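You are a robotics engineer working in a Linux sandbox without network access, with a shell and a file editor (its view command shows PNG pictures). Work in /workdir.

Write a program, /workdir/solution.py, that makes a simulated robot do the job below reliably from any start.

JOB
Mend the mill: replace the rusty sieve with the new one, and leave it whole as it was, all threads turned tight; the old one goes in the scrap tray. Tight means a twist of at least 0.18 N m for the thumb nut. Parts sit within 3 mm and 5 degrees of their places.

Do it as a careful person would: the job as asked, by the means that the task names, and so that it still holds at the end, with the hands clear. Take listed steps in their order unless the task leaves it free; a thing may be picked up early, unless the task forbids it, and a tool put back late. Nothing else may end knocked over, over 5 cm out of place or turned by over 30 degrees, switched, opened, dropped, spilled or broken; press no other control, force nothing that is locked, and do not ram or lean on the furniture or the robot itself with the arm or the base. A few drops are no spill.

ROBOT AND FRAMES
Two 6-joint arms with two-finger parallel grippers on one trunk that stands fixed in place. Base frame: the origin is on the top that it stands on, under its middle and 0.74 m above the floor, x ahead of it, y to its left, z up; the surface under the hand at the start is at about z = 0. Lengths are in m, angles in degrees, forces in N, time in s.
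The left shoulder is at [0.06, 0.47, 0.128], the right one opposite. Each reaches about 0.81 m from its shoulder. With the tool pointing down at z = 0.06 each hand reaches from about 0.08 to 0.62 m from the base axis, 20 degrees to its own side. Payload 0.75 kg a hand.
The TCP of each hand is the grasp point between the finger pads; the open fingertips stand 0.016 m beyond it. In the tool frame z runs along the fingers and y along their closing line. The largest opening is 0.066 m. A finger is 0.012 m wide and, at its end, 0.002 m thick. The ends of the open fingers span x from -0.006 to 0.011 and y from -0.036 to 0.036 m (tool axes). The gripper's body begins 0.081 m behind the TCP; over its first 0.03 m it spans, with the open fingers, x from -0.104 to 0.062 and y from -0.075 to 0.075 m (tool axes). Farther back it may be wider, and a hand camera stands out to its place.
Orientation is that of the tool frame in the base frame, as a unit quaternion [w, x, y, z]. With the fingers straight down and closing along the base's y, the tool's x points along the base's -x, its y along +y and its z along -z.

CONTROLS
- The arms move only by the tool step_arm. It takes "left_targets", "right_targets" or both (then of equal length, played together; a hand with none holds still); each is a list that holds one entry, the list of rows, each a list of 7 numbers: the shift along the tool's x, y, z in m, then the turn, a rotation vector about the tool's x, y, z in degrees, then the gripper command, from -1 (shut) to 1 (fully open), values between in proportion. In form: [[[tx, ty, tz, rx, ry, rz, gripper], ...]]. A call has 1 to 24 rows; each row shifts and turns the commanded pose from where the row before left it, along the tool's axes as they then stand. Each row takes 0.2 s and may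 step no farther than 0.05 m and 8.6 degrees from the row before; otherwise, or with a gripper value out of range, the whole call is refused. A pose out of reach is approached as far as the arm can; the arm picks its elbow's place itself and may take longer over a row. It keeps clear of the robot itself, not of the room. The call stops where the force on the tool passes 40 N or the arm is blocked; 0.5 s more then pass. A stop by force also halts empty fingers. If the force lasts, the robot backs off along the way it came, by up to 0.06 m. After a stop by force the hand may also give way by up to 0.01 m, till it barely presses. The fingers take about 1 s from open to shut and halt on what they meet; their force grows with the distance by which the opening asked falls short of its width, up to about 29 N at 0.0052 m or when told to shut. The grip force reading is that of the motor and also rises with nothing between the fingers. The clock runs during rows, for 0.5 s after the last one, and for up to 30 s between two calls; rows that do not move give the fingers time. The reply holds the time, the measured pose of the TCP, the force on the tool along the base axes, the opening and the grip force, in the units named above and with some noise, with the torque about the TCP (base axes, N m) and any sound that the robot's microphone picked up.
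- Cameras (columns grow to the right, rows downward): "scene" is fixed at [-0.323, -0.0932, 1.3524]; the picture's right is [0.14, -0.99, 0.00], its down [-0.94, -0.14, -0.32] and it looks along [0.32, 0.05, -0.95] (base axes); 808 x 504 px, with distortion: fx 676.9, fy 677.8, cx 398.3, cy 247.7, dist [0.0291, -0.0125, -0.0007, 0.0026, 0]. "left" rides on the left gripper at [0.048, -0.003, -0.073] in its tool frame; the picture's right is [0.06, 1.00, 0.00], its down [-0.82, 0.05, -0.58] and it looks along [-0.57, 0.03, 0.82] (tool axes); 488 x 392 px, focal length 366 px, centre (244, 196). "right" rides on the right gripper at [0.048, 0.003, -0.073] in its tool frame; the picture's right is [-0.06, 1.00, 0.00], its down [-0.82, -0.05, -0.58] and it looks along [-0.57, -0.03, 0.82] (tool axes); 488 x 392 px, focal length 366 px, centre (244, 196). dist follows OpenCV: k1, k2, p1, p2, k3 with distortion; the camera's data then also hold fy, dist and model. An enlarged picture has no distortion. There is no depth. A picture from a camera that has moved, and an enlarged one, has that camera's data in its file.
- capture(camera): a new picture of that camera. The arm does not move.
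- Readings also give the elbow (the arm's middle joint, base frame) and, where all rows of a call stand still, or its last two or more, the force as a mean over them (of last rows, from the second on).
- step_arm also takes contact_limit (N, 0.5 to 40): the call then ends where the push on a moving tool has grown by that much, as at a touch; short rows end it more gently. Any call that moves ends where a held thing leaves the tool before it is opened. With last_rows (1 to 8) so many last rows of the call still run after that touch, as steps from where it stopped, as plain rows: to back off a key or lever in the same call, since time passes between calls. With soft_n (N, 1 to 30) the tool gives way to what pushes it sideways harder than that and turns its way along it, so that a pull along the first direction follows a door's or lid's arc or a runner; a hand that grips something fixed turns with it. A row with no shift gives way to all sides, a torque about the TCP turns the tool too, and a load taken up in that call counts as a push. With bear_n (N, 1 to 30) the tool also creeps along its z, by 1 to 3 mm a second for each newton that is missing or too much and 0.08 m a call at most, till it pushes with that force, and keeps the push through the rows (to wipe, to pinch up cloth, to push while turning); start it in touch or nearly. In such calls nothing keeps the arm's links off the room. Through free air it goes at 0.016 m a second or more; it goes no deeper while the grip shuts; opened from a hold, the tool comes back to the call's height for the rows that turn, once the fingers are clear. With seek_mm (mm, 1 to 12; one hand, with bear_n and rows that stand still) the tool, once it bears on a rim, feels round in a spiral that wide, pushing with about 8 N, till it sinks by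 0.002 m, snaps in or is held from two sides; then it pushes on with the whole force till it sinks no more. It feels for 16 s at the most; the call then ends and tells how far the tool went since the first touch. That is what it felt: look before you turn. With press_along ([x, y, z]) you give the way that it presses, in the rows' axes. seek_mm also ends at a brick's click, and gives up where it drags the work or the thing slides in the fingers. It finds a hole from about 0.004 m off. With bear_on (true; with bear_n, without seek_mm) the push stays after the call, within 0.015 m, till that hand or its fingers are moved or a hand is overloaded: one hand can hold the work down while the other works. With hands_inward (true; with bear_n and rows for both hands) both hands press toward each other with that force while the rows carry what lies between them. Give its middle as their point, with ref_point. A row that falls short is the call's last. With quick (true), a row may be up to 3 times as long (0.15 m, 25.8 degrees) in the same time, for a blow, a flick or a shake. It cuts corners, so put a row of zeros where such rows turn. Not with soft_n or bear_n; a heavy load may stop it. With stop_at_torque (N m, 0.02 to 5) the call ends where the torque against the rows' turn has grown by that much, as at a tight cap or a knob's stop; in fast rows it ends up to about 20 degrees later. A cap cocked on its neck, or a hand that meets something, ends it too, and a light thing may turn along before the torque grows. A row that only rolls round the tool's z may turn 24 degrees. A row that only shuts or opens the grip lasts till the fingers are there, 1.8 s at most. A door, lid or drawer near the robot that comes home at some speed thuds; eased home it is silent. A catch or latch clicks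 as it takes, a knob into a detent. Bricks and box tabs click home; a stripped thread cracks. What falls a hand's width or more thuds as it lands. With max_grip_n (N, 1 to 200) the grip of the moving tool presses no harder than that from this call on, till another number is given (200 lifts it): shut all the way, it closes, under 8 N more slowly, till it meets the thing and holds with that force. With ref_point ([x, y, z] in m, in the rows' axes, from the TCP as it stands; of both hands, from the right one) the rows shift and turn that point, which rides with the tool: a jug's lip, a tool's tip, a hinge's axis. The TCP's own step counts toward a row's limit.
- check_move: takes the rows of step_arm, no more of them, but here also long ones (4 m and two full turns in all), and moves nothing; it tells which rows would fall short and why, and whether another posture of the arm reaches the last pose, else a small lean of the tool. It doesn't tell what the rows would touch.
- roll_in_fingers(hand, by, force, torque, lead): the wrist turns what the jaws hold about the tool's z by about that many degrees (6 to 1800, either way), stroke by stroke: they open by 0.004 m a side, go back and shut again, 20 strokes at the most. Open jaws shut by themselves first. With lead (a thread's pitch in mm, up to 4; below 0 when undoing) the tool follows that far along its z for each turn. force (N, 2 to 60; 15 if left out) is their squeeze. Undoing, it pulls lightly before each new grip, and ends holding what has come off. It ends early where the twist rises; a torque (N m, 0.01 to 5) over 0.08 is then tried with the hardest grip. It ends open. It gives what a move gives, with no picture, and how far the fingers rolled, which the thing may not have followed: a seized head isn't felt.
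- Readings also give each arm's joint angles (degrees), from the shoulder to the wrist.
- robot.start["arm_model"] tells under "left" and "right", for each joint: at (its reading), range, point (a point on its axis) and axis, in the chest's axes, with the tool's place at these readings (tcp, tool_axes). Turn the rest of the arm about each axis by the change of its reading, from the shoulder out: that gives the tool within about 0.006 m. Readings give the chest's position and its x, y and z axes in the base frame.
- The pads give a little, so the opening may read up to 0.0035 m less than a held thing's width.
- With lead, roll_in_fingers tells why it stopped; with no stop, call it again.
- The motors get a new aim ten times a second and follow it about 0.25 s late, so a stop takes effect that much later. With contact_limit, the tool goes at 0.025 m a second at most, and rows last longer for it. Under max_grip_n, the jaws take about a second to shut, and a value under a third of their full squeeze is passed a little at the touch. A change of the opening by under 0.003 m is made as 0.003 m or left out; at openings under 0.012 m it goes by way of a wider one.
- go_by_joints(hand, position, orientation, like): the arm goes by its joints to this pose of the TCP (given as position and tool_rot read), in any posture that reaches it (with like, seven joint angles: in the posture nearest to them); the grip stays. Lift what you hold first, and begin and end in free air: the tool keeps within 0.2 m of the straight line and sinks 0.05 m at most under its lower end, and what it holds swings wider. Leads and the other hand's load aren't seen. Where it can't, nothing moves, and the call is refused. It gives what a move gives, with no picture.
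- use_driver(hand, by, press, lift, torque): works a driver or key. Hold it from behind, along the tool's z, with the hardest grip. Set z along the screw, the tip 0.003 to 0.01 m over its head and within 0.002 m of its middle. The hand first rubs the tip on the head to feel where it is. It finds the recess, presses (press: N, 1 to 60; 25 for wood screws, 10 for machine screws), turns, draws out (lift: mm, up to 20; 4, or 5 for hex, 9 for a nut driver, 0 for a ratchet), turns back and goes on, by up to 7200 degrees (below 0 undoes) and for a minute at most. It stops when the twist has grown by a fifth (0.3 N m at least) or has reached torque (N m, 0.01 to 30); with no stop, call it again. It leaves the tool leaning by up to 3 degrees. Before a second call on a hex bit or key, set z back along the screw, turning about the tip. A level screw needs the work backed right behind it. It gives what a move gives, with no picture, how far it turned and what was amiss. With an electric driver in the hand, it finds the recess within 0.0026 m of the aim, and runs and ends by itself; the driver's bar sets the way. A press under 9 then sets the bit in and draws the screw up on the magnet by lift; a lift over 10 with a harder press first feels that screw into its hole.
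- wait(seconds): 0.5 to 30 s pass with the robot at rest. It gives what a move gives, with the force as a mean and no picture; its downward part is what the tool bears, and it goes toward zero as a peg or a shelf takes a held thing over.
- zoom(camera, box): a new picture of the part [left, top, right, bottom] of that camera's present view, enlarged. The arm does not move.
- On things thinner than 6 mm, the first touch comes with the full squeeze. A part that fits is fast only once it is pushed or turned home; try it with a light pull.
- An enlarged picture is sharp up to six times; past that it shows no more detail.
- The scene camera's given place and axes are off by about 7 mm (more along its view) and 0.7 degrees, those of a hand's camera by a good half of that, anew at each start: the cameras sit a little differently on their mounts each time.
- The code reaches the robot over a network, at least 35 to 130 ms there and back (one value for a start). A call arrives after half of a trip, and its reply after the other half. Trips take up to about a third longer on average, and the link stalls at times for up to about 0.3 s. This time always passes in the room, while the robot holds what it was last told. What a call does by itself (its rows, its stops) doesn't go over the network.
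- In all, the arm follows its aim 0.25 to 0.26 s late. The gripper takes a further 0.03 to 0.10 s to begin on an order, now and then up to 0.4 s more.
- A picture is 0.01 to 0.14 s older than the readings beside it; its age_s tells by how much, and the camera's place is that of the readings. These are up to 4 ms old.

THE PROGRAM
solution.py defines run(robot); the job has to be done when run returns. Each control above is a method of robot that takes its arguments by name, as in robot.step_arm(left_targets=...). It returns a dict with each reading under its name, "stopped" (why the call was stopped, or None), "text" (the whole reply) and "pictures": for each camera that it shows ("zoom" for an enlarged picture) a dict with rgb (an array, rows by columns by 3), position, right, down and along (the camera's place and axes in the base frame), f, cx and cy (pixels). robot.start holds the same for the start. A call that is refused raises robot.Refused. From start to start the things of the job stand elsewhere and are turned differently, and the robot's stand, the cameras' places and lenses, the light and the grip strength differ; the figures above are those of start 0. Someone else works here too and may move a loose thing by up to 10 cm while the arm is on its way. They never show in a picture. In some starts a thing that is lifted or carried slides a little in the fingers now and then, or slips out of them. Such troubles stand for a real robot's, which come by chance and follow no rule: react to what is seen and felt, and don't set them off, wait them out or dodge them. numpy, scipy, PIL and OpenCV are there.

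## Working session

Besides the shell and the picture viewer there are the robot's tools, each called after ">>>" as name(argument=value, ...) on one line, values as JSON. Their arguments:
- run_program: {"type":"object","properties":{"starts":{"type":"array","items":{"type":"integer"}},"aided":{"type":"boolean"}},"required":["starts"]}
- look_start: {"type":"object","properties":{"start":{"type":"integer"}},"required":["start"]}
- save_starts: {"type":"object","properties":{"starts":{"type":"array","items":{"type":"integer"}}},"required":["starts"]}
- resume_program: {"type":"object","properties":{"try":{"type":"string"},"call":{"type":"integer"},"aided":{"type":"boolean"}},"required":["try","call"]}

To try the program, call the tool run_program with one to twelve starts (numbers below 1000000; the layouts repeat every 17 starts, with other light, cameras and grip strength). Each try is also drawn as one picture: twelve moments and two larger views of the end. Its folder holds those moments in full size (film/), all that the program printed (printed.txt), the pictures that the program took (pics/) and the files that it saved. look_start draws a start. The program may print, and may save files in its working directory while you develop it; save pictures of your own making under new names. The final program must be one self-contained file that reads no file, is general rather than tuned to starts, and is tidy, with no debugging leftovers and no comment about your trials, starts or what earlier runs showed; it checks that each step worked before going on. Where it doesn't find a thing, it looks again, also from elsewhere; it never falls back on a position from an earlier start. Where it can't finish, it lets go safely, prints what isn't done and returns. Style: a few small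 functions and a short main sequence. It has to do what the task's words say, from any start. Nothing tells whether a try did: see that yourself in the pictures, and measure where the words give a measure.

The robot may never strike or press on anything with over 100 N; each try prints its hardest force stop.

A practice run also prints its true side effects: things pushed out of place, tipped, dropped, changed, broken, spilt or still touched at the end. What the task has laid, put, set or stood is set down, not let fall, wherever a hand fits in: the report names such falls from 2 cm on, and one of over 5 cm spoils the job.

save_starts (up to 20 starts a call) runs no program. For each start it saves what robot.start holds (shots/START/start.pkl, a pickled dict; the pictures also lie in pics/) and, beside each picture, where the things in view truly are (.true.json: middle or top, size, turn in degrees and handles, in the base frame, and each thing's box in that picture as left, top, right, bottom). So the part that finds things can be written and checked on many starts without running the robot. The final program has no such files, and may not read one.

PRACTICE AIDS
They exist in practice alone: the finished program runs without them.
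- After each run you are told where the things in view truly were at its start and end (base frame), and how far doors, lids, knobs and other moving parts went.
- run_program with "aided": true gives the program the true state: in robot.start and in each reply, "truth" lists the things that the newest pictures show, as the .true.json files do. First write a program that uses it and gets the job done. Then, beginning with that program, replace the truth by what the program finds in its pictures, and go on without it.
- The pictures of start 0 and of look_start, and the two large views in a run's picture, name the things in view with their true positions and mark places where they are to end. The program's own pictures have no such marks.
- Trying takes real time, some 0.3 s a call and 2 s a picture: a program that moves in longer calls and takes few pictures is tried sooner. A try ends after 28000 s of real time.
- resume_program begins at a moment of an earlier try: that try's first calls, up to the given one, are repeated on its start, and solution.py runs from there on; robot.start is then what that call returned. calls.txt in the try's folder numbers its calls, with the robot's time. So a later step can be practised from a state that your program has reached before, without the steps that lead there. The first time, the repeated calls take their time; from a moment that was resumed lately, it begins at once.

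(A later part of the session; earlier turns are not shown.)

```bash
cd /workdir && wc -l src/*.py dev/harness.py && cat dev/build.sh && cat src/a_head.py src/b_vision.py src/c_things.py
```

```text
   63 src/a_head.py
  191 src/b_vision.py
   76 src/c_things.py
  209 src/d_arm.py
  364 src/e_steps.py
   73 dev/harness.py
  976 total
cd /workdir; cat src/[a-e]_*.py > solution.py; [ "$1" = final ] || cat dev/harness.py >> solution.py; python3 -c "import solution" && rm -rf __pycache__; date
"""Mend the food mill: take it apart, swap the sieve and put it together again.

Places are base-frame points in metres and angles are in degrees. The place of
a thing is the middle of its foot. A heading is the way in which a hand's
camera looks, seen from above.
"""
from dataclasses import dataclass
from typing import Callable

import cv2
import numpy as np
from scipy.spatial.transform import Rotation

UP = np.array([0.0, 0.0, 1.0])
FLAT = np.array([1.0, 1.0, 0.0])
WORKSPACE = np.array([[-0.2, -0.65], [0.6, 0.65]])
ROBOT_FEET = [([0, 0, 0], 0.06), ([0.06, 0.47, 0], 0.1), ([0.06, -0.47, 0], 0.1)]


class Failed(Exception):
    """A step did not work."""


# ---------------------------------------------------------------- geometry

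def turn(vector):
    return Rotation.from_rotvec(vector, degrees=True).as_matrix()


def turn_of(matrix):
    return Rotation.from_matrix(matrix).as_rotvec(degrees=True)


def unit(vector):
    return vector / np.linalg.norm(vector, axis=-1, keepdims=True)


def span(vector):
    """Length as seen from above."""
    return np.hypot(vector[..., 0], vector[..., 1])


def bearing(vector):
    return np.degrees(np.arctan2(vector[1], vector[0]))


def toward(heading):
    return turn(heading * UP)[:, 0]


def wrap(angle):
    return (angle + 180) % 360 - 180


def tilt(axes):
    return np.degrees(np.arccos(np.clip(axes[2, 2], -1, 1)))


def attitude(heading, lean=0.0):
    """Tool axes with the fingers down, their tips leaning toward the heading."""
    return turn(heading * UP) @ turn([0, 180 - lean, 0])


# ---------------------------------------------------------------- pictures

class View:
    """A picture as grey, yellowness and redness, with its camera's pose."""

    def __init__(self, picture):
        self.f = picture["f"]
        self.centre = np.array([picture["cx"], picture["cy"]]) - 0.5
        self.eye = np.array(picture["position"])
        self.axes = np.array([picture[k] for k in ("right", "down", "along")]).T
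        rgb = cv2.GaussianBlur(picture["rgb"].astype(np.float32), (0, 0), 0.75) + 12
        red, green, blue = cv2.split(np.log(rgb))
        self.tones = cv2.merge([rgb.mean(axis=2), green - blue, red - green])
        self.clear = np.ones_like(red)
        self.surveyed = False

    def project(self, points):
        seen = (points - self.eye) @ self.axes
        return self.centre + self.f * seen[..., :2] / np.maximum(seen[..., 2:], 1e-3)

    def hide(self, pixels):
        cv2.fillConvexPoly(self.clear, cv2.convexHull(np.int32(pixels)), 0)
        cv2.polylines(self.clear, [cv2.convexHull(np.int32(pixels))], True, 0, 7)

    def sample(self, pixels, blur=0.0):
        """The tones at these pixels, and whether each is in clear view."""
        tones = cv2.GaussianBlur(self.tones, (0, 0), blur) if blur > 0.5 else self.tones
        maps = pixels.astype(np.float32), None, cv2.INTER_LINEAR
        return cv2.remap(tones, *maps), cv2.remap(self.clear, *maps) > 0.99

    def plan(self, corners, level, cell):
        """The picture laid on a level grid: its points, tones and what is in view."""
        x, y = np.meshgrid(*(np.arange(*ends, cell) for ends in corners.T[:2]))
        points = np.dstack([x, y, np.full_like(x, level)])
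        blur = 0.3 * cell * self.f / max(self.eye[2] - level, 0.05)
        return points, *self.sample(self.project(points), blur)


# An outline has a row for each point: its place, its tangent and the kind of
# change that the picture shows across it.
ANY, LIGHTER, DARKER, YELLOWER = range(4)


def circle(radius, level, kind=ANY, count=96, lobes=0.0):
    angle = np.linspace(0, 2 * np.pi, count, endpoint=False)
    radius = radius + lobes * np.cos(12 * angle)
    points = np.c_[radius * np.cos(angle), radius * np.sin(angle), np.full(count, level)]
    tangents = unit(np.roll(points, -1, axis=0) - np.roll(points, 1, axis=0))
    return np.c_[points, tangents, np.full(count, kind)]


def line(start, end, kind, count=20):
    points = start + np.linspace(0.12, 0.88, count)[:, None] * (end - start)
    return np.c_[points, np.tile(unit(end - start), (count, 1)), np.full(count, kind)]


def find_edges(view, pixels, normals, kinds, reach):
    """Along each normal: how far off the best edge is, its weight, and if it is in view."""
    steps = np.arange(-reach - 1.5, reach + 1.6, 0.5)
    tones, clear = view.sample(pixels[:, None] + steps[:, None] * normals[:, None])
    clear, steps = clear[:, 4:] & clear[:, :-4], steps[2:-2]
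    grey, yellow, red = np.moveaxis(tones[:, 4:] - tones[:, :-4], 2, 0)
    grey = grey / (cv2.blur(tones[..., 0], (13, 1))[:, 2:-2] + 1)
    changes = [np.sqrt(grey ** 2 + yellow ** 2 + red ** 2), grey, -grey, yellow - np.maximum(red, 0)]
    rows = np.arange(len(pixels))
    change = np.stack(changes)[kinds.astype(int), rows] * clear
    middle = change[:, 1:-1]
    peaks = (middle >= change[:, :-2]) & (middle > change[:, 2:]) & clear[:, 2:] & clear[:, :-2]
    score = np.sqrt(np.maximum(middle, 0)) * peaks * np.exp(-0.5 * (steps[1:-1] / reach) ** 2)
    best = score.argmax(axis=1) + 1
    before, peak, after = (change[rows, best + k] for k in (-1, 0, 1))
    between = np.clip((after - before) / np.maximum(2 * peak - before - after, 1e-6), -1, 1)
    weights = np.clip((peak - 0.04) / 0.08, 0, 1) * (score.max(axis=1) > 0)
    return steps[best] + 0.25 * between, weights, clear[:, len(steps) // 2]


@dataclass
class Fit:
    place: np.ndarray
    axes: np.ndarray
    quality: float  # share of the outline in view that lies on an edge
    seen: float  # share of the outline in view


def fit_outline(view, outline, place, axes, slack, reaches):
    """Shift and turn an outline, by about the slack, onto the picture's edges."""
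    def pose(change):
        change = change * slack
        return place + change[:3], turn(change[3:]) @ axes

    def pixels(change, along=0.0):
        origin, frame = pose(change)
        return view.project(origin + (outline[:, :3] + along * outline[:, 3:6]) @ frame.T)

    change = np.zeros(6)
    for reach in reaches:
        now = pixels(change)
        normals = unit(pixels(change, 1e-4) - now)[:, ::-1] * [-1, 1]
        off, weights, seen = find_edges(view, now, normals, outline[:, 6], reach)
        slopes = np.array([((pixels(change + 1e-3 * e) - now) * normals).sum(axis=1) * 1e3
                           for e in np.eye(6)])
        step = np.zeros(6)
        for scale in np.geomspace(reach, max(reach / 8, 0.4), 6):
            trust = 0.3 * weights / (1 + ((off - step @ slopes) / scale) ** 2) ** 2 / scale ** 2
            step = np.linalg.solve(slopes * trust @ slopes.T + np.eye(6),
                                   slopes * trust @ off - change)
        change += step
    hits = (abs(off - step @ slopes) < 0.8) & (weights > 0.2)
    return Fit(*pose(change), hits.sum() / max(seen.sum(), 20), seen.mean())


def ring_mean(values, clear, inner, outer, waves=0):
    """For each cell of a plan, the mean of the values on a ring round it."""
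    y, x = np.mgrid[-outer:outer + 1, -outer:outer + 1]
    ring = np.clip(np.minimum(np.hypot(x, y) - inner, outer - np.hypot(x, y)) + 1, 0, 1)
    ring /= ring.sum()
    angle = waves * np.arctan2(y, x)

    def total(image, kernel):
        return cv2.filter2D(np.float32(image * clear), -1, kernel, borderType=cv2.BORDER_CONSTANT)

    found = total(np.real(values), ring * np.cos(angle))
    if waves:
        found += total(np.imag(values), ring * np.sin(angle))
    return found / np.maximum(total(1.0, ring), 0.45)


def likely_places(view, thing, level, corners):
    """Where discs of the thing's size and colour stand on this level, the likeliest first."""
    cells = 10
    points, tones, clear = view.plan(corners, level + thing.face, thing.radius / cells)
    grey, yellow, red = cv2.split(tones)
    clear = cv2.erode(np.float32(clear), np.ones((3, 3)))
    tones = np.dstack([np.log(grey + 1), yellow, red])
    slope = (cv2.Sobel(tones, -1, 1, 0, ksize=5) + 1j * cv2.Sobel(tones, -1, 0, 1, ksize=5)) / 128
    grain = (slope ** 2).sum(axis=2) / ((abs(slope) ** 2).sum(axis=2) + 0.03 ** 2)
    edged = ring_mean(grain, clear, cells, cells, waves=2)
    coloured = ring_mean(thing.colour(grey, yellow, red), clear, 0, cells - 1)
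    apart = ring_mean(is_table(grey, yellow, red) | is_blue(grey, yellow, red), clear, cells + 1, cells + 4)
    score = edged * np.minimum(coloured / 0.6, 1) * np.minimum(apart / thing.apart, 1)
    for place, radius in ROBOT_FEET:
        score *= span(points - place) > radius + thing.radius - 0.03
    for _ in range(3):
        best = np.unravel_index(score.argmax(), score.shape)
        if score[best] > 0.25:
            yield points[best] - thing.face * UP
        score *= span(points - points[best]) > thing.radius


def fit_thing(view, thing, place, axes=np.eye(3), rise=0.001, lean=0.5):
    """The best fit of the thing near this pose; rise and lean say how far off those may be."""
    pixel = np.linalg.norm(place + thing.face * UP - view.eye) / view.f
    reach = np.clip((0.002 + 0.06 * thing.radius) / pixel, 3, 30)
    slack = np.array([0.004, 0.004, rise, lean, lean, 5.0 * (len(thing.yaws) > 1)])
    reaches = np.round(np.geomspace(reach, 2, 5))
    nudges = [0 * UP] + [0.003 * toward(way) for way in range(0, 360, 90)]
    return max((fit_outline(view, thing.outline, place + nudge, axes @ turn(yaw * UP), slack, reaches)
                for nudge in nudges for yaw in thing.yaws), key=lambda fit: fit.quality)


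def find_in(view, thing, level, corners=WORKSPACE):
    """The thing, wherever it stands on this level in the picture, or None."""
    rise, lean = (0.002, 0.5) if view.surveyed else (0.01, 3.0)
    for place in likely_places(view, thing, level, corners):
        fit = Fit(place, np.eye(3), 1.0, 1.0)
        if thing.outline is None:
            return fit
        if thing.radius > 0.05:
            rim = circle(thing.radius, thing.face, YELLOWER)
            reach = np.ptp(view.project(place + rim[:, :3])[:, 0]) / 10
            fit = fit_outline(view, rim, place, fit.axes, np.array([0.01, 0.01, rise, lean, lean, 0]),
                              np.round(np.geomspace(np.clip(reach, 4, 40), 3, 5)))
        fit = fit_thing(view, thing, fit.place, fit.axes, rise, lean)
        if fit.quality > thing.quality:
            return fit
    return None


def square(middle, half):
    return middle[:2] + np.array([[-half], [half]])


def red_bearing(view, middle, radius):
    """The bearing of the largest red patch about that far from the middle, or None."""
    points, tones, clear = view.plan(square(middle, radius + 0.08), middle[2], 0.002)
    count, labels = cv2.connectedComponents(np.uint8(is_red(*cv2.split(tones)) & clear))
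    patches = [points[labels == k] - middle for k in range(1, count)]
    patches = [p for p in patches if len(p) > 25 and abs(span(p.mean(axis=0)) - radius) < 0.3 * radius]
    return bearing(max(patches, key=len).mean(axis=0)) if patches else None


# ---------------------------------------------------------------- things

def is_table(grey, yellow, red):
    return (yellow > 0.22) & (yellow < 0.62) & (red > -0.06) & (red < 0.2) & (grey > 70)


def is_steel(grey, yellow, red):
    return (yellow < 0.25) & (abs(red) < 0.13) & (grey > 80)


def is_brass(grey, yellow, red):
    return (yellow + red > 0.72) & (red < 0.5 * yellow)


def is_rust(grey, yellow, red):
    return (red > 0.18) & (red < 0.65) & (red > 0.6 * yellow)


def is_black(grey, yellow, red):
    return (grey < 100) & (yellow < 0.2) & (abs(red) < 0.12)


def is_blue(grey, yellow, red):
    return (red < -0.09) & (yellow < 0.05)


def is_red(grey, yellow, red):
    return red > 0.45 + 0.7 * np.maximum(yellow, 0)


def is_bowl(grey, yellow, red):
    return ((yellow < 0.27) & (red > -0.07) & (grey > 60)) | is_rust(grey, yellow, red)


@dataclass(frozen=True, eq=False)
class Thing:
    """A round thing. It is found by its face, a level disc, and gripped below its top."""
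    name: str
    colour: Callable
    radius: float
    face: float
    outline: np.ndarray = None
    width: float = 0.0
    top: float = 0.0
    depth: float = 0.0
    seat: float = 0.0  # height of its foot in the mill
    apart: float = 0.5  # share of the ground that shows round its face
    yaws: tuple = (0,)
    quality: float = 0.5


def hub(radius, level):
    return np.vstack([circle(radius, level, count=64), circle(0.0055, level, count=24)])


def sieve(name, colour):
    outline = np.vstack([circle(0.056, 0.004, count=240), hub(0.0105, 0.0245)])
    return Thing(name, colour, 0.056, 0.004, outline, width=0.021, top=0.024, depth=0.014,
                 seat=0.036, quality=0.55)


POST_TOP = 0.091
MILL = Thing("mill", is_bowl, 0.0962, 0.084,
             np.vstack([circle(0.0962, 0.084, count=120), circle(0.0904, 0.0842, count=120),
                        circle(0.0588, 0.0361, DARKER)]), quality=0.45)
TRAY = Thing("scrap tray", is_blue, 0.082, 0.02)
NUT = Thing("thumb nut", is_black, 0.016, 0.019, circle(0.01605, 0.019, count=144, lobes=0.00057),
            width=0.0315, top=0.019, depth=0.014, seat=0.082, yaws=(0, 10, 20), quality=0.6)
COLLAR = Thing("brass collar", is_brass, 0.012, 0.012, hub(0.01195, 0.012),
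               width=0.024, top=0.012, depth=0.008, seat=0.070)
CRANK = Thing("crank", is_steel, 0.0155, 0.030, hub(0.0155, 0.030),
              width=0.031, top=0.030, depth=0.009, seat=0.040, apart=0.15)
OLD_SIEVE = sieve("rusty sieve", is_rust)
NEW_SIEVE = sieve("new sieve", is_steel)
```

```bash
cd /workdir && cat src/d_arm.py
```

```text
# ---------------------------------------------------------------- arms

CLEAR_LEVEL = 0.185  # at this height the hand and its load pass over the mill
FINGERTIP = 0.016


def finger_corners(width, side):
    """The end of a finger as the hand's camera sees it, in the tool frame."""
    corners = np.array([[0.0121, 0.0104, -0.004], [0.0087, 0, FINGERTIP],
                        [-0.0018, 0, FINGERTIP], [-0.0089, 0.0019, -0.004]])
    return (corners + [0, width / 2, 0]) * [1, side, 1]


class Arm:
    """One arm, with three poses: as commanded (aim), as read, and as it truly is."""

    def __init__(self, robot, name):
        self.robot, self.name = robot, name
        self.model = robot.start["arm_model"][name]
        self.shoulder = np.add(self.model["point"][1], robot.start["chest position"]) * FLAT
        self.side = np.sign(self.shoulder[1])
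        self.offsets, self.surveyed, self.table = np.zeros(6), False, 0.0
        self.grip, self.lean = 1.0, 0.0
        self.held, self.held_place, self.held_axes = None, None, None
        self.note(robot.start)
        self.aim_place, self.aim_axes = self.place, self.axes
        view = View(robot.start["pictures"][name])
        self.camera_axes = self.axes.T @ view.axes
        self.camera = self.camera_given = self.axes.T @ (view.eye - self.place)

    def note(self, reply):
        def read(key):
            return np.array(reply[f"{self.name}_{key}"])

        self.width, self.joints = read("gripper_width"), read("joint angles")
        self.push, self.twist = read("contact_force")[2], read("ft_torque")[2]
        self.read_place = read("position")
        self.read_axes = Rotation.from_quat(np.roll(read("tool_rot"), -1)).as_matrix()

    def jacobian(self):
        """The tool's shift and turn for each radian of each joint."""
        frame, origin, axes, points = np.eye(3), np.zeros(3), [], []
        for k, (low, high) in enumerate(self.model["range"]):
            if low < high:
                axis, point = np.array(self.model["axis"][k]), np.array(self.model["point"][k])
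                axes.append(frame @ axis)
                points.append(frame @ point + origin)
                frame = frame @ turn(axis * (self.joints[k] - self.model["at"][k]))
                origin = points[-1] - frame @ point
        levers = frame @ self.model["tcp"] + origin - np.array(points)
        return np.hstack([np.cross(axes, levers), axes]).T

    @property
    def place(self):
        return self.read_place + self.jacobian()[:3] @ self.offsets

    @property
    def axes(self):
        return turn(np.degrees(self.jacobian()[3:] @ self.offsets)) @ self.read_axes

    def play(self, rows, **limits):
        """Run rows of shifts and turns; tell why they were stopped, or None."""
        for first in range(0, len(rows), 24):
            batch = [[*map(float, row), self.grip] for row in rows[first:first + 24]]
            reply = self.robot.step_arm(**{f"{self.name}_targets": [batch]}, **limits)
            self.note(reply)
            if reply["stopped"]:
                self.aim_place, self.aim_axes = self.read_place, self.read_axes
            else:
                for row in batch:
                    self.aim_place = self.aim_place + self.aim_axes @ row[:3]
                    self.aim_axes = self.aim_axes @ turn(row[3:6])
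            if self.held and self.width < self.held.width - 0.007:
                lost, self.held = self.held, None
                raise Failed(f"the {lost.name} slipped from the fingers")
            if reply["stopped"]:
                return reply["stopped"]
        return None

    def shift(self, way, spin=(0, 0, 0), step=0.03):
        """Shift and turn the aim, along and about the base axes."""
        spin = self.aim_axes.T @ spin
        count = int(np.ceil(max(np.linalg.norm(way) / step, np.linalg.norm(spin) / 8.5, 1)))
        return self.play([np.r_[(self.aim_axes @ turn(spin * k / count)).T @ way, spin] / count
                          for k in range(count)])

    def move(self, place, axes):
        """Go straight to about this pose through free air."""
        way = place - self.place + self.read_place - self.aim_place
        spin = turn_of(self.read_axes @ self.axes.T @ axes @ self.aim_axes.T)
        if self.shift(way, spin):
            raise Failed(f"the {self.name} arm met something")

    def travel(self, place, heading, lean=None):
        """Go up, across and down to this pose. The hand turns by way of the front."""
        lean = self.lean if lean is None else lean
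        if self.place[2] < CLEAR_LEVEL - 0.025:
            self.move(self.place * FLAT + CLEAR_LEVEL * UP, self.axes)
        above = place * FLAT + max(place[2], CLEAR_LEVEL) * UP
        present = bearing(-self.axes[:, 0])
        if abs(heading - present) > 150:
            self.move((self.place + above) / 2, attitude((heading + present) / 2, lean))
        self.move(above, attitude(heading, lean))
        if place[2] < CLEAR_LEVEL:
            self.move(place, attitude(heading, lean))

    def rest(self):
        self.travel(self.shoulder + [0.22, 0, 0.22], -40 * self.side, 0)

    def bear(self, depth):
        """Aim this far below the tool; beyond the joints' friction, a millimetre is a newton."""
        self.shift((self.read_place[2] - self.aim_place[2] - depth) * UP)

    def creep(self, goal, rise, gain=0.8, spin=(0, 0, 0)):
        """A step up or down that takes up the joints' slack and steers toward the goal."""
        lead = (self.aim_place[2] - self.read_place[2]) * np.sign(rise)
        rise += np.sign(rise) * max(0.003 - lead, 0)
        steer = np.clip(gain * (goal - self.place) * FLAT, -0.004, 0.004)
        return self.shift(steer + rise * UP, spin, step=0.005)

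    def rise(self, height):
        """Go straight up."""
        goal = self.place + height * UP
        for _ in range(20):
            left = goal[2] - self.place[2]
            if left < 0.003:
                return
            if self.creep(goal, min(left + 0.002, 0.012)):
                break
        raise Failed(f"the {self.name} arm is held back")

    def sink(self, goal, axes, beyond=0.0):
        """Go down to the goal in ever shorter steps, and that far beyond it, or till a touch."""
        for count in range(30):
            level = self.place[2]
            left = level - goal[2]
            if left + beyond < 0.0008:
                return
            step = min(np.clip(left / 2, 0.002, 0.012), left + beyond)
            spin = turn_of(axes @ self.axes.T)
            stopped = self.creep(goal, -step, 0.8 if count else 0.4, spin * (np.linalg.norm(spin) > 0.8))
            if stopped or (self.push > 15 and level - self.place[2] < 0.4 * step):
                return

    def settle(self, goal, axes):
        """Come down exactly to a goal in free air."""
        for attempt in range(4):
            if attempt or self.place[2] < goal[2] + 0.008:
                self.rise(0.015)
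            self.sink(goal, axes)
            miss = self.place - goal
            if span(miss) < 0.001 + 0.0003 * attempt and abs(miss[2]) < 0.0018:
                return
        raise Failed(f"the {self.name} hand does not get to its place")

    def jaws(self, width):
        self.grip = float(np.clip(width / 0.033 - 1, -1, 1))
        self.play([np.zeros(6)])

    def roll(self, angle, step=22.5, **limits):
        """Roll about the fingers; above zero is clockwise as seen from above."""
        count = int(np.ceil(abs(angle) / step))
        return self.play([[0, 0, 0, 0, 0, angle / count]] * count, **limits)

    def look(self, masked=True):
        """A picture from the hand's camera, less the fingers."""
        view = View(self.robot.capture(camera=self.name)["pictures"][self.name])
        self.read_axes = Rotation.from_matrix(view.axes @ self.camera_axes.T).as_matrix()
        self.read_place = view.eye - self.read_axes @ self.camera_given
        place, axes = self.place, self.axes
        view.eye, view.axes = place + axes @ self.camera, axes @ self.camera_axes
        view.surveyed = self.surveyed
        for side in (-1, 1) if masked else ():
            upper, tip, heel, lower = view.project(place + finger_corners(self.width, side) @ axes.T)
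            upper, lower = tip + 4 * (upper - tip), heel + 4 * (lower - heel)
            view.hide([upper, tip, heel, lower, [upper[0], lower[1]]])
        return view

    def find_camera(self):
        """Correct the camera's place on the hand by where it sees the fingertips."""
        outline = []
        for side, kind in ((-1, DARKER), (1, LIGHTER)):
            corners = finger_corners(self.width, side)
            outline += [line(start, end, kind) for start, end in zip(corners, corners[1:])]
        view = self.look(masked=False)
        fit = fit_outline(view, np.vstack(outline), self.place, self.axes,
                          np.array([0.004, 0.004, 0.004, 0.2, 0.2, 0.4]), (30, 20, 10, 5, 3, 2))
        if fit.quality > 0.8:
            tips = np.array([0.003, 0, FINGERTIP])
            self.camera = self.camera + tips - self.axes.T @ (fit.place + fit.axes @ tips - self.place)
        return fit.quality > 0.8

    def look_around(self):
        """Pictures of all the table that this arm reaches."""
        for heading in np.arange(-105, 50, 25) * self.side:
            self.travel(self.shoulder + 0.22 * toward(heading) + 0.3 * UP, heading, -12)
            yield self.look()

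    def heading_for(self, place, back=0.0):
        """The easiest heading with which the hand, that far short of a place, clears the robot."""
        def cost(heading):
            hand = place - back * toward(heading)
            nose = hand + 0.1 * toward(heading)
            return (abs(heading - bearing(place - self.shoulder)) / 3000 + max(0.14 - span(nose), 0)
                    + max(0.21 - span(hand - self.shoulder), 0))

        return min(range(-90, 91, 5), key=cost)
```

```bash
cd /workdir && cat src/e_steps.py; cat dev/harness.py
```

```text
# ---------------------------------------------------------------- finding things

class Bench:
    """The two arms and what is known of the things on the table."""

    def __init__(self, robot):
        self.robot = robot
        self.arms = [Arm(robot, name) for name in ("left", "right")]
        self.places, self.spots = {}, {}
        self.scene_error = np.zeros(3)
        self.knob = self.knob_home = self.handle = None

    def nearest(self, thing):
        return min(self.arms, key=lambda arm: span(self.places[thing] - arm.shoulder))

    def scene(self, corners):
        """The scene camera's picture of this part of the table."""
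        wide = View(self.robot.start["pictures"]["scene"])
        points = np.array([[x, y, z] for x in corners[:, 0] for y in corners[:, 1] for z in (0, 0.1)])
        pixels = np.clip(wide.project(points), 0, wide.clear.shape[::-1]).astype(int)
        box = pixels.min(axis=0).tolist() + pixels.max(axis=0).tolist()
        view = View(self.robot.zoom(camera="scene", box=box)["pictures"]["zoom"])
        view.eye = view.eye - self.scene_error
        return view

    def outlooks(self, thing):
        """Pictures to search for a thing: the scene camera's, then those of the free hands."""
        if thing in self.places:
            yield self.scene(square(self.places[thing], 0.25))
        yield self.scene(WORKSPACE)
        for arm in self.arms:
            if not arm.held:
                yield from arm.look_around()
                arm.rest()

    def clear(self):
        for arm in self.arms:
            if span(arm.place - arm.shoulder - [0.22, 0, 0]) > 0.02 or arm.place[2] < CLEAR_LEVEL:
                arm.rest()


def search(bench, thing):
    """Find roughly where a thing stands, anywhere on the table."""
    bench.clear()
    for view in bench.outlooks(thing):
        fit = find_in(view, thing, 0.0)
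        if fit:
            bench.places[thing] = (fit.place + thing.face * fit.axes[:, 2]) * FLAT
            bench.clear()
            return
    raise Failed(f"the {thing.name} was not found")


def locate(bench, arm, thing):
    """Measure a thing from near by; search for it if it is not where it was."""
    height = 0.14 + 1.4 * thing.radius
    back = thing.radius + 0.22 * height - 0.048
    for _ in range(4):
        guess = bench.places[thing] * FLAT
        heading = arm.heading_for(guess, back)
        arm.travel(guess - back * toward(heading) + (thing.face + height - 0.073) * UP, heading, 0)
        arm.jaws(0.066)
        fit = find_in(arm.look(), thing, arm.table, square(guess, 0.15 + thing.radius))
        if fit is None:
            search(bench, thing)
            continue
        bench.places[thing] = fit.place + thing.face * (fit.axes[:, 2] - UP)
        if span(fit.place - guess) < 0.03:
            return bench.places[thing]
    raise Failed(f"the {thing.name} cannot be made out from near by")


def survey(bench, arm):
    """Fit the offsets of the arm's joints so that all views show the mill level and in one place."""
    if arm.surveyed:
        return
    place = locate(bench, arm, MILL) * FLAT
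    ahead = bearing(place - arm.shoulder)
    arm.lean = float(np.clip(200 * (span(place - arm.shoulder) - 0.5), 0, 17))
    if arm is bench.nearest(MILL):
        arm.lean = 0.0
    terms = [np.diag(1 / np.r_[np.radians([1, 1, 1.5, 2.5, 2.5, 2.5]), np.inf, np.inf, 0.002])]
    values = [np.zeros(9)]
    for swing, lean, back, level in ((0, 0, 0.1, 0.22), (0, 15, 0.13, 0.19), (45, 0, 0.08, 0.2),
                                     (85, 0, 0.05, 0.19), (0, 0, 0.06, 0.19), (0, 0, 0.03, 0.17)):
        heading = ahead + swing * arm.side
        hand = place - back * toward(heading) + level * UP
        hand -= max(span(hand - arm.shoulder) - 0.52, 0) * toward(ahead)
        arm.travel(hand, heading, lean)
        view = arm.look()
        fit = max(filter(None, [fit_thing(view, MILL, place, rise=0.005, lean=3),
                                find_in(view, MILL, place[2], square(place, 0.2))]),
                  key=lambda fit: fit.quality)
        if fit.quality < 0.62:
            continue
        top, slopes = fit.place + 0.07 * fit.axes[:, 2], arm.jacobian()
        shifts = slopes[:3] + np.cross(slopes[3:].T, top - arm.place).T
        terms += [np.c_[shifts, -np.eye(3)] / 0.0006, np.c_[slopes[3:5], np.zeros((2, 3))] / 0.003,
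                  np.c_[slopes[:3], np.zeros((3, 3))] / 0.02]
        values += [(shifts @ arm.offsets - top + 0.07 * UP) / 0.0006,
                   (slopes[3:5] @ arm.offsets + np.cross(fit.axes[:, 2], UP)[:2]) / 0.003, np.zeros(3)]
        answer = np.linalg.lstsq(np.vstack(terms), np.concatenate(values), rcond=None)[0]
        arm.offsets, place = answer[:6], answer[6:]
    if len(terms) < 12 or np.std(np.vstack(terms) @ answer - np.concatenate(values)) > 1.8:
        arm.offsets = np.zeros(6)
        raise Failed(f"the {arm.name} camera's views of the mill disagree")
    arm.surveyed, arm.table, bench.places[MILL] = True, place[2], place


def check_mill(bench, arm):
    """Measure the mill anew from right above it."""
    view = arm.look()
    if arm.held:
        radius = 0.056 if arm.held is CRANK else arm.held.radius + 0.001
        body = np.vstack([circle(radius, 0), circle(radius, arm.held.face)])[:, :3]
        view.hide(view.project(arm.place + (arm.held_place + body @ arm.held_axes.T) @ arm.axes.T))
    fit = fit_thing(view, MILL, bench.places[MILL], rise=0.0005, lean=0.3)
    if fit.quality < MILL.quality:
        raise Failed("the mill is not where it was")
    bench.places[MILL] = fit.place + MILL.face * (fit.axes[:, 2] - UP)
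    return bench.places[MILL]


def handle_bearing(bench):
    """Which way the mill's handle points in the scene camera's picture, or None."""
    bench.clear()
    corners = square(bench.places[MILL], 0.26)
    view = bench.scene(corners)
    mill = find_in(view, MILL, 0.0, corners)
    return mill and red_bearing(view, mill.place + MILL.face * mill.axes[:, 2], 0.19)


def choose_spots(bench, arm):
    """Choose bare places on the table for the parts that come off."""
    cell, levels = 0.005, (0.0, 0.08)
    free = [False for _ in levels]
    for view in arm.look_around():
        for k, level in enumerate(levels):
            points, tones, clear = view.plan(WORKSPACE, level, cell)
            free[k] = free[k] | (clear & is_table(*cv2.split(tones)))
    low, high = (cell * cv2.distanceTransform(cv2.medianBlur(np.uint8(f), 3), cv2.DIST_L2, 5) for f in free)
    room = np.minimum(low + 0.02, high + 0.01)
    room *= (abs(span(points - arm.shoulder) - 0.34) < 0.12) & (points[..., 0] > 0.1)
    for part, size in ((CRANK, 0.02), (COLLAR, -0.04), (NUT, -0.04)):
        merit = np.minimum(room, 0.12) - 0.05 * span(points - bench.places[MILL])
        best = np.unravel_index(merit.argmax(), merit.shape)
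        if room[best] < 0.05:
            raise Failed(f"there is no room for the {part.name}")
        bench.spots[part] = points[best] * FLAT + arm.table * UP
        room = np.minimum(room, span(points - points[best]) - size)


# ---------------------------------------------------------------- handling parts

def grip_place(part, foot, heading):
    """Where the tool has to be to hold a part in the middle of the pads; the nut, on its axis."""
    return foot + (part.top - part.depth + FINGERTIP) * UP + (part is not NUT) * 0.0025 * toward(heading)


def knob_bearing(arm, foot):
    knob = red_bearing(arm.look(), foot + 0.08 * UP, 0.075)
    if knob is None:
        raise Failed("the crank's knob is not in view")
    return knob


def pick(bench, arm, part):
    """Find a part, on the post or on the table, grip it and lift it clear."""
    mounted = part not in bench.places
    foot = locate(bench, arm, MILL if mounted else part)
    if mounted:
        foot = foot + (POST_TOP - 0.0015 if part is NUT else part.seat) * UP
    heading = arm.heading_for(foot)
    if part is CRANK:
        knob = knob_bearing(arm, foot)
        heading = np.clip(knob, -90, 90)
        bench.knob = knob - heading
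    arm.jaws(part.width + 0.018)
    arm.travel(grip_place(part, foot, heading) + 0.03 * UP, heading)
    fit = fit_thing(arm.look(), part, foot)
    if fit.quality < part.quality:
        bench.places[part] = foot
        raise Failed(f"the {part.name} is not where it was")
    foot = fit.place
    arm.settle(grip_place(part, foot, heading), attitude(heading, arm.lean))
    arm.jaws(0)
    if abs(arm.width + 0.0015 - part.width) > 0.003:
        let_go(arm, part)
        raise Failed(f"the fingers missed the {part.name}")
    arm.held, arm.held_axes = part, arm.axes.T
    arm.held_place = arm.axes.T @ (foot - arm.place) * [1, 0, 1]
    bench.places[part] = foot
    arm.rise(arm.table + POST_TOP + 0.012 - foot[2] if mounted else 0.012)


def check_hold(arm):
    """Measure how the part sits in the fingers."""
    part = arm.held
    fit = fit_thing(arm.look(), part, arm.place + arm.axes @ arm.held_place, arm.axes @ arm.held_axes,
                    rise=0.003, lean=2)
    if fit.quality < part.quality:
        raise Failed(f"the {part.name} cannot be made out in the fingers")
    arm.held_place, arm.held_axes = arm.axes.T @ (fit.place - arm.place), arm.axes.T @ fit.axes


def let_go(arm, part):
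    arm.held = None
    arm.bear(0.002)
    arm.jaws(part.width + 0.018)
    arm.rise(0.02)


def set_down(bench, arm, foot):
    """Stand the held part on a level place."""
    part, heading = arm.held, arm.heading_for(foot)
    axes = attitude(heading, arm.lean)
    arm.travel(foot - axes @ arm.held_place + 0.045 * UP, heading)
    bench.places[part] = foot
    check_hold(arm)
    goal = foot - axes @ arm.held_place
    arm.sink(goal, axes, beyond=0.005)
    if arm.place[2] > goal[2] + 0.007:
        raise Failed(f"something is under the {part.name}")
    let_go(arm, part)


def slip_on(bench, arm, heading):
    """Lower the held part over the post till it sits."""
    part, axes = arm.held, attitude(heading, arm.lean)
    seat = POST_TOP - 0.0015 if part is NUT else part.seat
    arm.travel(bench.places[MILL] - axes @ arm.held_place + (POST_TOP + 0.03) * UP, heading)
    check_hold(arm)
    goal = (bench.places[MILL] if part is NEW_SIEVE else check_mill(bench, arm)) - axes @ arm.held_place
    arm.settle(goal + (POST_TOP + 0.003) * UP, axes)
    arm.sink(goal + (POST_TOP - 0.003) * UP, axes)
    arm.sink(goal + seat * UP, axes, beyond=0.004)
    if abs(arm.place[2] - goal[2] - seat) > 0.004:
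        raise Failed(f"the {part.name} does not go down the post")
    del bench.places[part]
    let_go(arm, part)
    fit = fit_thing(arm.look(), part, check_mill(bench, arm) + seat * UP, rise=0.003)
    if fit.quality < part.quality or np.linalg.norm(fit.place - bench.places[MILL] - seat * UP) > 0.003:
        raise Failed(f"the {part.name} does not sit in its place")


# ---------------------------------------------------------------- the nut

def meet_nut(bench, arm, heading, level):
    """Bring the open fingers round the nut, which is about that high; tell how high it is."""
    if abs(bearing(-arm.axes[:, 0]) - heading) > 10 or span(arm.place - bench.places[MILL]) > 0.01:
        mill = locate(bench, arm, MILL)
        arm.jaws(NUT.width + 0.014)
        arm.travel(grip_place(NUT, mill + level * UP, heading) + 0.03 * UP, heading)
    nut = fit_thing(arm.look(), NUT, bench.places[MILL] + level * UP, rise=0.003)
    if nut.quality < NUT.quality:
        raise Failed("the thumb nut is not on the post")
    top = nut.place + NUT.top * nut.axes[:, 2]
    bench.places[MILL] = top * FLAT + bench.places[MILL] * UP
    goal = grip_place(NUT, top - NUT.top * UP, heading)
    if span(goal - arm.place) > 0.0018 or abs(goal[2] - arm.place[2]) > 0.003:
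        arm.settle(goal, attitude(heading))
    return top[2] - NUT.top - bench.places[MILL][2]


def stroke(arm, work):
    """Grip the nut, bear on it so that the mill stays put, do the work and roll back."""
    start = bearing(-arm.aim_axes[:, 0])
    arm.jaws(0)
    if abs(arm.width + 0.0015 - NUT.width) > 0.003:
        let_go(arm, NUT)
        raise Failed("the fingers missed the thumb nut")
    outcome = work()
    arm.bear(0.002)
    arm.jaws(NUT.width + 0.014)
    arm.roll(bearing(-arm.aim_axes[:, 0]) - start)
    return outcome


def unscrew(bench, arm):
    """Turn the nut left till it is at the post's end and rises no more."""
    def work():
        arm.bear(0.007)
        arm.roll(-180)

    levels = [NUT.seat]
    for _ in range(24):
        levels.append(meet_nut(bench, arm, -90, levels[-1]))
        if len(levels) > 4 and levels[-1] > POST_TOP - 0.004 and levels[-1] - levels[-4] < 0.0009:
            arm.rise(0.02)
            return
        stroke(arm, work)
    raise Failed("the thumb nut does not come off")


def tighten(bench, arm):
    """Turn the nut right, at the end in small steps, till it is tight."""
    def work():
        arm.bear(0.011)
        arm.roll(180, step=12, stop_at_torque=0.15)
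        while bearing(-arm.aim_axes[:, 0]) > -85:
            arm.bear(0.012)
            arm.roll(4)
            if arm.twist > TIGHT:
                return True
        return False

    level = POST_TOP - 0.0015
    for _ in range(24):
        level = meet_nut(bench, arm, 90, level)
        if stroke(arm, work):
            level = meet_nut(bench, arm, 90, level)
            arm.rise(0.02)
            if level > NUT.seat + 0.0025:
                raise Failed("the thumb nut binds before it is down")
            return
    raise Failed("the thumb nut does not get tight")


TIGHT = 0.38


# ---------------------------------------------------------------- the job

def get_ready(bench):
    for arm in bench.arms:
        arm.rest()
        if not (arm.find_camera() or any(arm.find_camera() for _ in arm.look_around())):
            raise Failed(f"the {arm.name} camera does not see the fingers")
    for thing in (MILL, NEW_SIEVE, TRAY):
        search(bench, thing)
    rough, fitter = bench.places[MILL], bench.nearest(MILL)
    bench.handle = handle_bearing(bench)
    survey(bench, fitter)
    bench.scene_error = rough - bench.places[MILL] * FLAT
    bench.knob_home = knob_bearing(fitter, locate(bench, fitter, MILL) + CRANK.seat * UP)
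    choose_spots(bench, fitter)


def run(robot):
    bench = Bench(robot)
    get_ready(bench)
    fitter, carrier = bench.nearest(MILL), bench.nearest(NEW_SIEVE)
    unscrew(bench, fitter)
    for part in (NUT, COLLAR, CRANK):
        pick(bench, fitter, part)
        set_down(bench, fitter, bench.spots[part])
    bench.clear()
    survey(bench, carrier)
    tray = locate(bench, carrier, TRAY)
    pick(bench, carrier, OLD_SIEVE)
    set_down(bench, carrier, tray + 0.004 * UP)
    locate(bench, carrier, OLD_SIEVE)
    heading = carrier.heading_for(locate(bench, carrier, MILL))
    pick(bench, carrier, NEW_SIEVE)
    slip_on(bench, carrier, heading)
    handle = handle_bearing(bench)
    if None not in (handle, bench.handle):
        bench.knob_home += wrap(handle - bench.handle)
    for part in (CRANK, COLLAR, NUT):
        heading = fitter.heading_for(locate(bench, fitter, MILL))
        pick(bench, fitter, part)
        slip_on(bench, fitter, bench.knob_home - bench.knob if part is CRANK else heading)
    tighten(bench, fitter)
    bench.clear()


# ======== harness
import pickle, traceback, functools, inspect
np.set_printoptions(precision=1, suppress=True, linewidth=250)
LOG=[]; STATE=dict(t=0,n=0,depth=0,truth=None,tag='')
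def fmt(x):
    if isinstance(x,Thing): return x.name
    if isinstance(x,Arm): return x.name
    if isinstance(x,(Bench,View)) or callable(x): return ''
    if isinstance(x,Fit): return 'Fit(%s tilt %.1f q %.2f seen %.2f)'%(x.place*1e3,tilt(x.axes),x.quality,x.seen)
    if isinstance(x,np.ndarray): return str(x*1e3) if x.shape==(3,) else ''
    if isinstance(x,float): return '%.4g'%x
    return str(x)
def say(*a): print('%6.1f #%d'%(STATE['t'],STATE['n']),'. '*STATE['depth']+' '.join(str(x) for x in a if str(x)))
def traced(f,enter=True,extra=None):
    @functools.wraps(f)
    def g(*a,**k):
        head=f.__name__+' '+' '.join(s for s in map(fmt,a) if s); old=STATE['tag']
        if enter: say('>',head); STATE['tag']=head
        STATE['depth']+=1
        try: r=f(*a,**k)
        except Failed as e:
            if not getattr(e,'told',0): e.told=1; say('FAILED',e)
            raise
        finally: STATE['depth']-=1; STATE['tag']=old
        if r is not None or not enter or extra: say('<',head,'=',fmt(r),extra(r,*a) if extra else '')
        return r
    return g
TN={'mill':'food mill bowl','crank':'paddle crank'}
def true_of(r,view,thing,*a):
    LOG[-1].setdefault('fits',[]).append((thing.name,r and (r.place,r.axes,r.quality)))
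    t={t['name']:t for t in STATE['truth'] or []}.get(TN.get(thing.name,thing.name))
    return 'pic %d'%(len(LOG)-1)+(' true %s yaw %s tilt %s'%(np.int32(np.round(np.r_[t['centre'][:2],t['foot_top_z'][0]]*1e3)),t['yaw'],t['tilt']) if t else '')
for _n in 'search locate survey check_mill handle_bearing knob_bearing pick set_down slip_on unscrew tighten get_ready let_go park scrap mount right_up'.split():
    if _n in globals(): globals()[_n]=traced(globals()[_n])
meet_nut=traced(meet_nut,False)
choose_spots=traced(choose_spots,True,lambda r,b,*a:{k.name:fmt(v) for k,v in b.spots.items()})
check_hold=(lambda f:lambda arm:(lambda old,r:say('hold',old*1e3,'->',arm.held_place*1e3,'w',arm.width) or r)(arm.held_place,f(arm)))(check_hold)
_fit=fit_thing
def fit_thing(*a,**k): return _fit(*a,**k) if inspect.stack(0)[1].function=='find_in' else traced(_fit,False,true_of)(*a,**k)
find_in=traced(find_in,False,true_of)
Arm.find_camera=traced(Arm.find_camera,False,lambda r,a:fmt(a.camera-a.camera_given))
H=[]
_creep=Arm.creep
def creep(s,goal,*a,**k):
    r=_creep(s,goal,*a,**k); H.append('%.1f,%.1f,%.1f|%.0f,%.0f'%(*((s.place-goal)*1e3),(s.read_place[2]-s.aim_place[2])*1e3,s.push)); return r
Arm.creep=creep
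def hist(*a):
    s=' '.join(H); H.clear(); return s
Arm.sink=traced(Arm.sink,False,hist); Arm.rise=traced(Arm.rise,False,hist)
Arm.roll=traced(Arm.roll,False,lambda r,a,*x:'twist %.2f push %.0f w %.4f'%(a.twist,a.push,a.width))
_look=Arm.look
def look(s,*a,**k):
    v=_look(s,*a,**k); LOG[-1].update(h=s.name,eye=v.eye,axes=v.axes,p=s.place,R=s.axes,w=float(s.width),surveyed=s.surveyed); return v
Arm.look=look
class Spy:
    def __init__(s,robot): s.r=robot; s.start=robot.start; s.Refused=robot.Refused
    def __getattr__(s,n):
        def call(**k):
            r=getattr(s.r,n)(**k); STATE['n']+=1; STATE['t']=r.get('time_s',STATE['t'])
            for p in (r.get('pictures') or {}).values():
                STATE['truth']=r.get('truth'); v=View(p); LOG.append(dict(tag=STATE['tag'],h='scene',pic=p,eye=v.eye,axes=v.axes,truth=r.get('truth'),n=STATE['n']))
            if n not in ('capture','zoom'):
                x=[l[:170] for l in r['text'].split('\n') if not l.startswith(('left','right','chest','time_s','stops so'))]
                if x: say('NOTE',x)
            return r
        return call
_run=run
def run(robot):
    try: _run(Spy(robot)); say('END')
    except Exception: say('CRASH',traceback.format_exc()[-700:])
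    finally: pickle.dump(LOG,open('log.pkl','wb')); print(' '*3000)
```

```bash
cd /workdir && for s in 0 1 8; do echo == $s; grep -E -B12 'FAILED' runs/013_start$s/printed.txt | cut -c1-420 | head -16; done
```

```text
== 0
 154.8 #134 . . . NOTE ["left joints allow a turn about the tool's z of: [150.0, -190.0]"]
 154.8 #134 . . < rise left 0.015 = None -1.1,3.3,-11.3|-13,-7 0.2,-0.1,2.0|-12,-8
 156.5 #135 . . . NOTE ["left joints allow a turn about the tool's z of: [150.0, -190.0]"]
 157.6 #136 . . . NOTE ["left joints allow a turn about the tool's z of: [150.0, -190.0]"]
 158.4 #137 . . . NOTE ["left joints allow a turn about the tool's z of: [150.0, -190.0]"]
 158.4 #137 . . < sink left [206.6  73.8 107.6] = None 1.7,-3.7,3.3|-1,3 0.9,-0.4,2.4|4,1 -0.3,1.7,-0.6|3,-2
 159.9 #138 . . . NOTE ["left joints allow a turn about the tool's z of: [150.0, -190.0]"]
 160.9 #139 . . . NOTE ["left joints allow a turn about the tool's z of: [150.0, -190.0]"]
 160.9 #139 . . < rise left 0.015 = None -1.5,0.9,-5.8|-6,-5 -1.2,0.0,0.6|-7,-6
 162.4 #140 . . . NOTE ["left joints allow a turn about the tool's z of: [150.0, -190.0]"]
 163.4 #141 . . . NOTE ["left joints allow a turn about the tool's z of: [150.0, -190.0]"]
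 163.4 #141 . . < sink left [206.6  73.8 107.6] = None 0.3,-1.4,1.7|-3,2 1.0,-0.1,-4.4|-1,4
 163.4 #141 . . FAILED the left hand does not get to its place
== 1
 458.4 #405 . . NOTE ["left joints allow a turn about the tool's z of: [170.0, -170.0]"]
 458.4 #405 . < sink left [193.4 -81.2 119.3] = None 0.4,-1.4,-3.8|-9,9
 459.6 #406 . . NOTE ["left joints allow a turn about the tool's z of: [170.0, -170.0]"]
 460.7 #407 . . NOTE ["left joints allow a turn about the tool's z of: [170.0, -170.0]"]
 460.7 #407 . < rise left 0.015 = None -0.1,1.1,-10.3|-16,-8 -0.2,0.3,4.4|-14,-8
 462.3 #408 . . NOTE ["left joints allow a turn about the tool's z of: [170.0, -170.0]"]
 462.3 #408 . < sink left [193.4 -81.2 119.3] = None 0.6,-2.0,-3.2|-8,6
 463.5 #409 . . NOTE ["left joints allow a turn about the tool's z of: [170.0, -170.0]"]
 464.6 #410 . . NOTE ["left joints allow a turn about the tool's z of: [170.0, -170.0]"]
 464.6 #410 . < rise left 0.015 = None -0.3,1.1,-8.2|-13,-8 -0.2,-0.2,4.7|-11,-8
 466.2 #411 . . NOTE ["left joints allow a turn about the tool's z of: [170.0, -170.0]"]
 466.2 #411 . < sink left [193.4 -81.2 119.3] = None 0.6,-2.7,-1.3|-7,4
 466.2 #411 . FAILED the left hand does not get to its place
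== 8
  82.5 #84 . . . NOTE ["right joints allow a turn about the tool's z of: [10.0, -330.0]"]
  83.7 #85 . . . NOTE ["right joints allow a turn about the tool's z of: [10.0, -330.0]"]
  83.7 #85 . . < rise right 0.015 = None -1.0,-3.5,-12.1|-12,-7 -0.3,-0.4,0.0|-12,-7
  85.2 #86 . . . NOTE ["right joints allow a turn about the tool's z of: [10.0, -330.0]"]
  86.0 #87 . . . NOTE ["right joints allow a turn about the tool's z of: [10.0, -330.0]"]
  86.0 #87 . . < sink right [193.2 -19.5 103.7] = None 1.1,3.3,4.3|1,6 0.5,0.6,-2.8|-2,4
  87.2 #88 . . . NOTE ["right joints allow a turn about the tool's z of: [10.0, -330.0]"]
  88.3 #89 . . . NOTE ["right joints allow a turn about the tool's z of: [10.0, -330.0]"]
  88.3 #89 . . < rise right 0.015 = None -1.3,-3.5,-12.8|-13,-7 -0.3,0.0,0.2|-12,-7
  89.8 #90 . . . NOTE ["right joints allow a turn about the tool's z of: [10.0, -330.0]"]
  90.6 #91 . . . NOTE ["right joints allow a turn about the tool's z of: [10.0, -330.0]"]
  90.6 #91 . . < sink right [193.2 -19.5 103.7] = None 1.2,3.5,4.6|1,4 0.2,-0.1,-3.1|-2,5
  90.6 #91 . . FAILED the right hand does not get to its place
```

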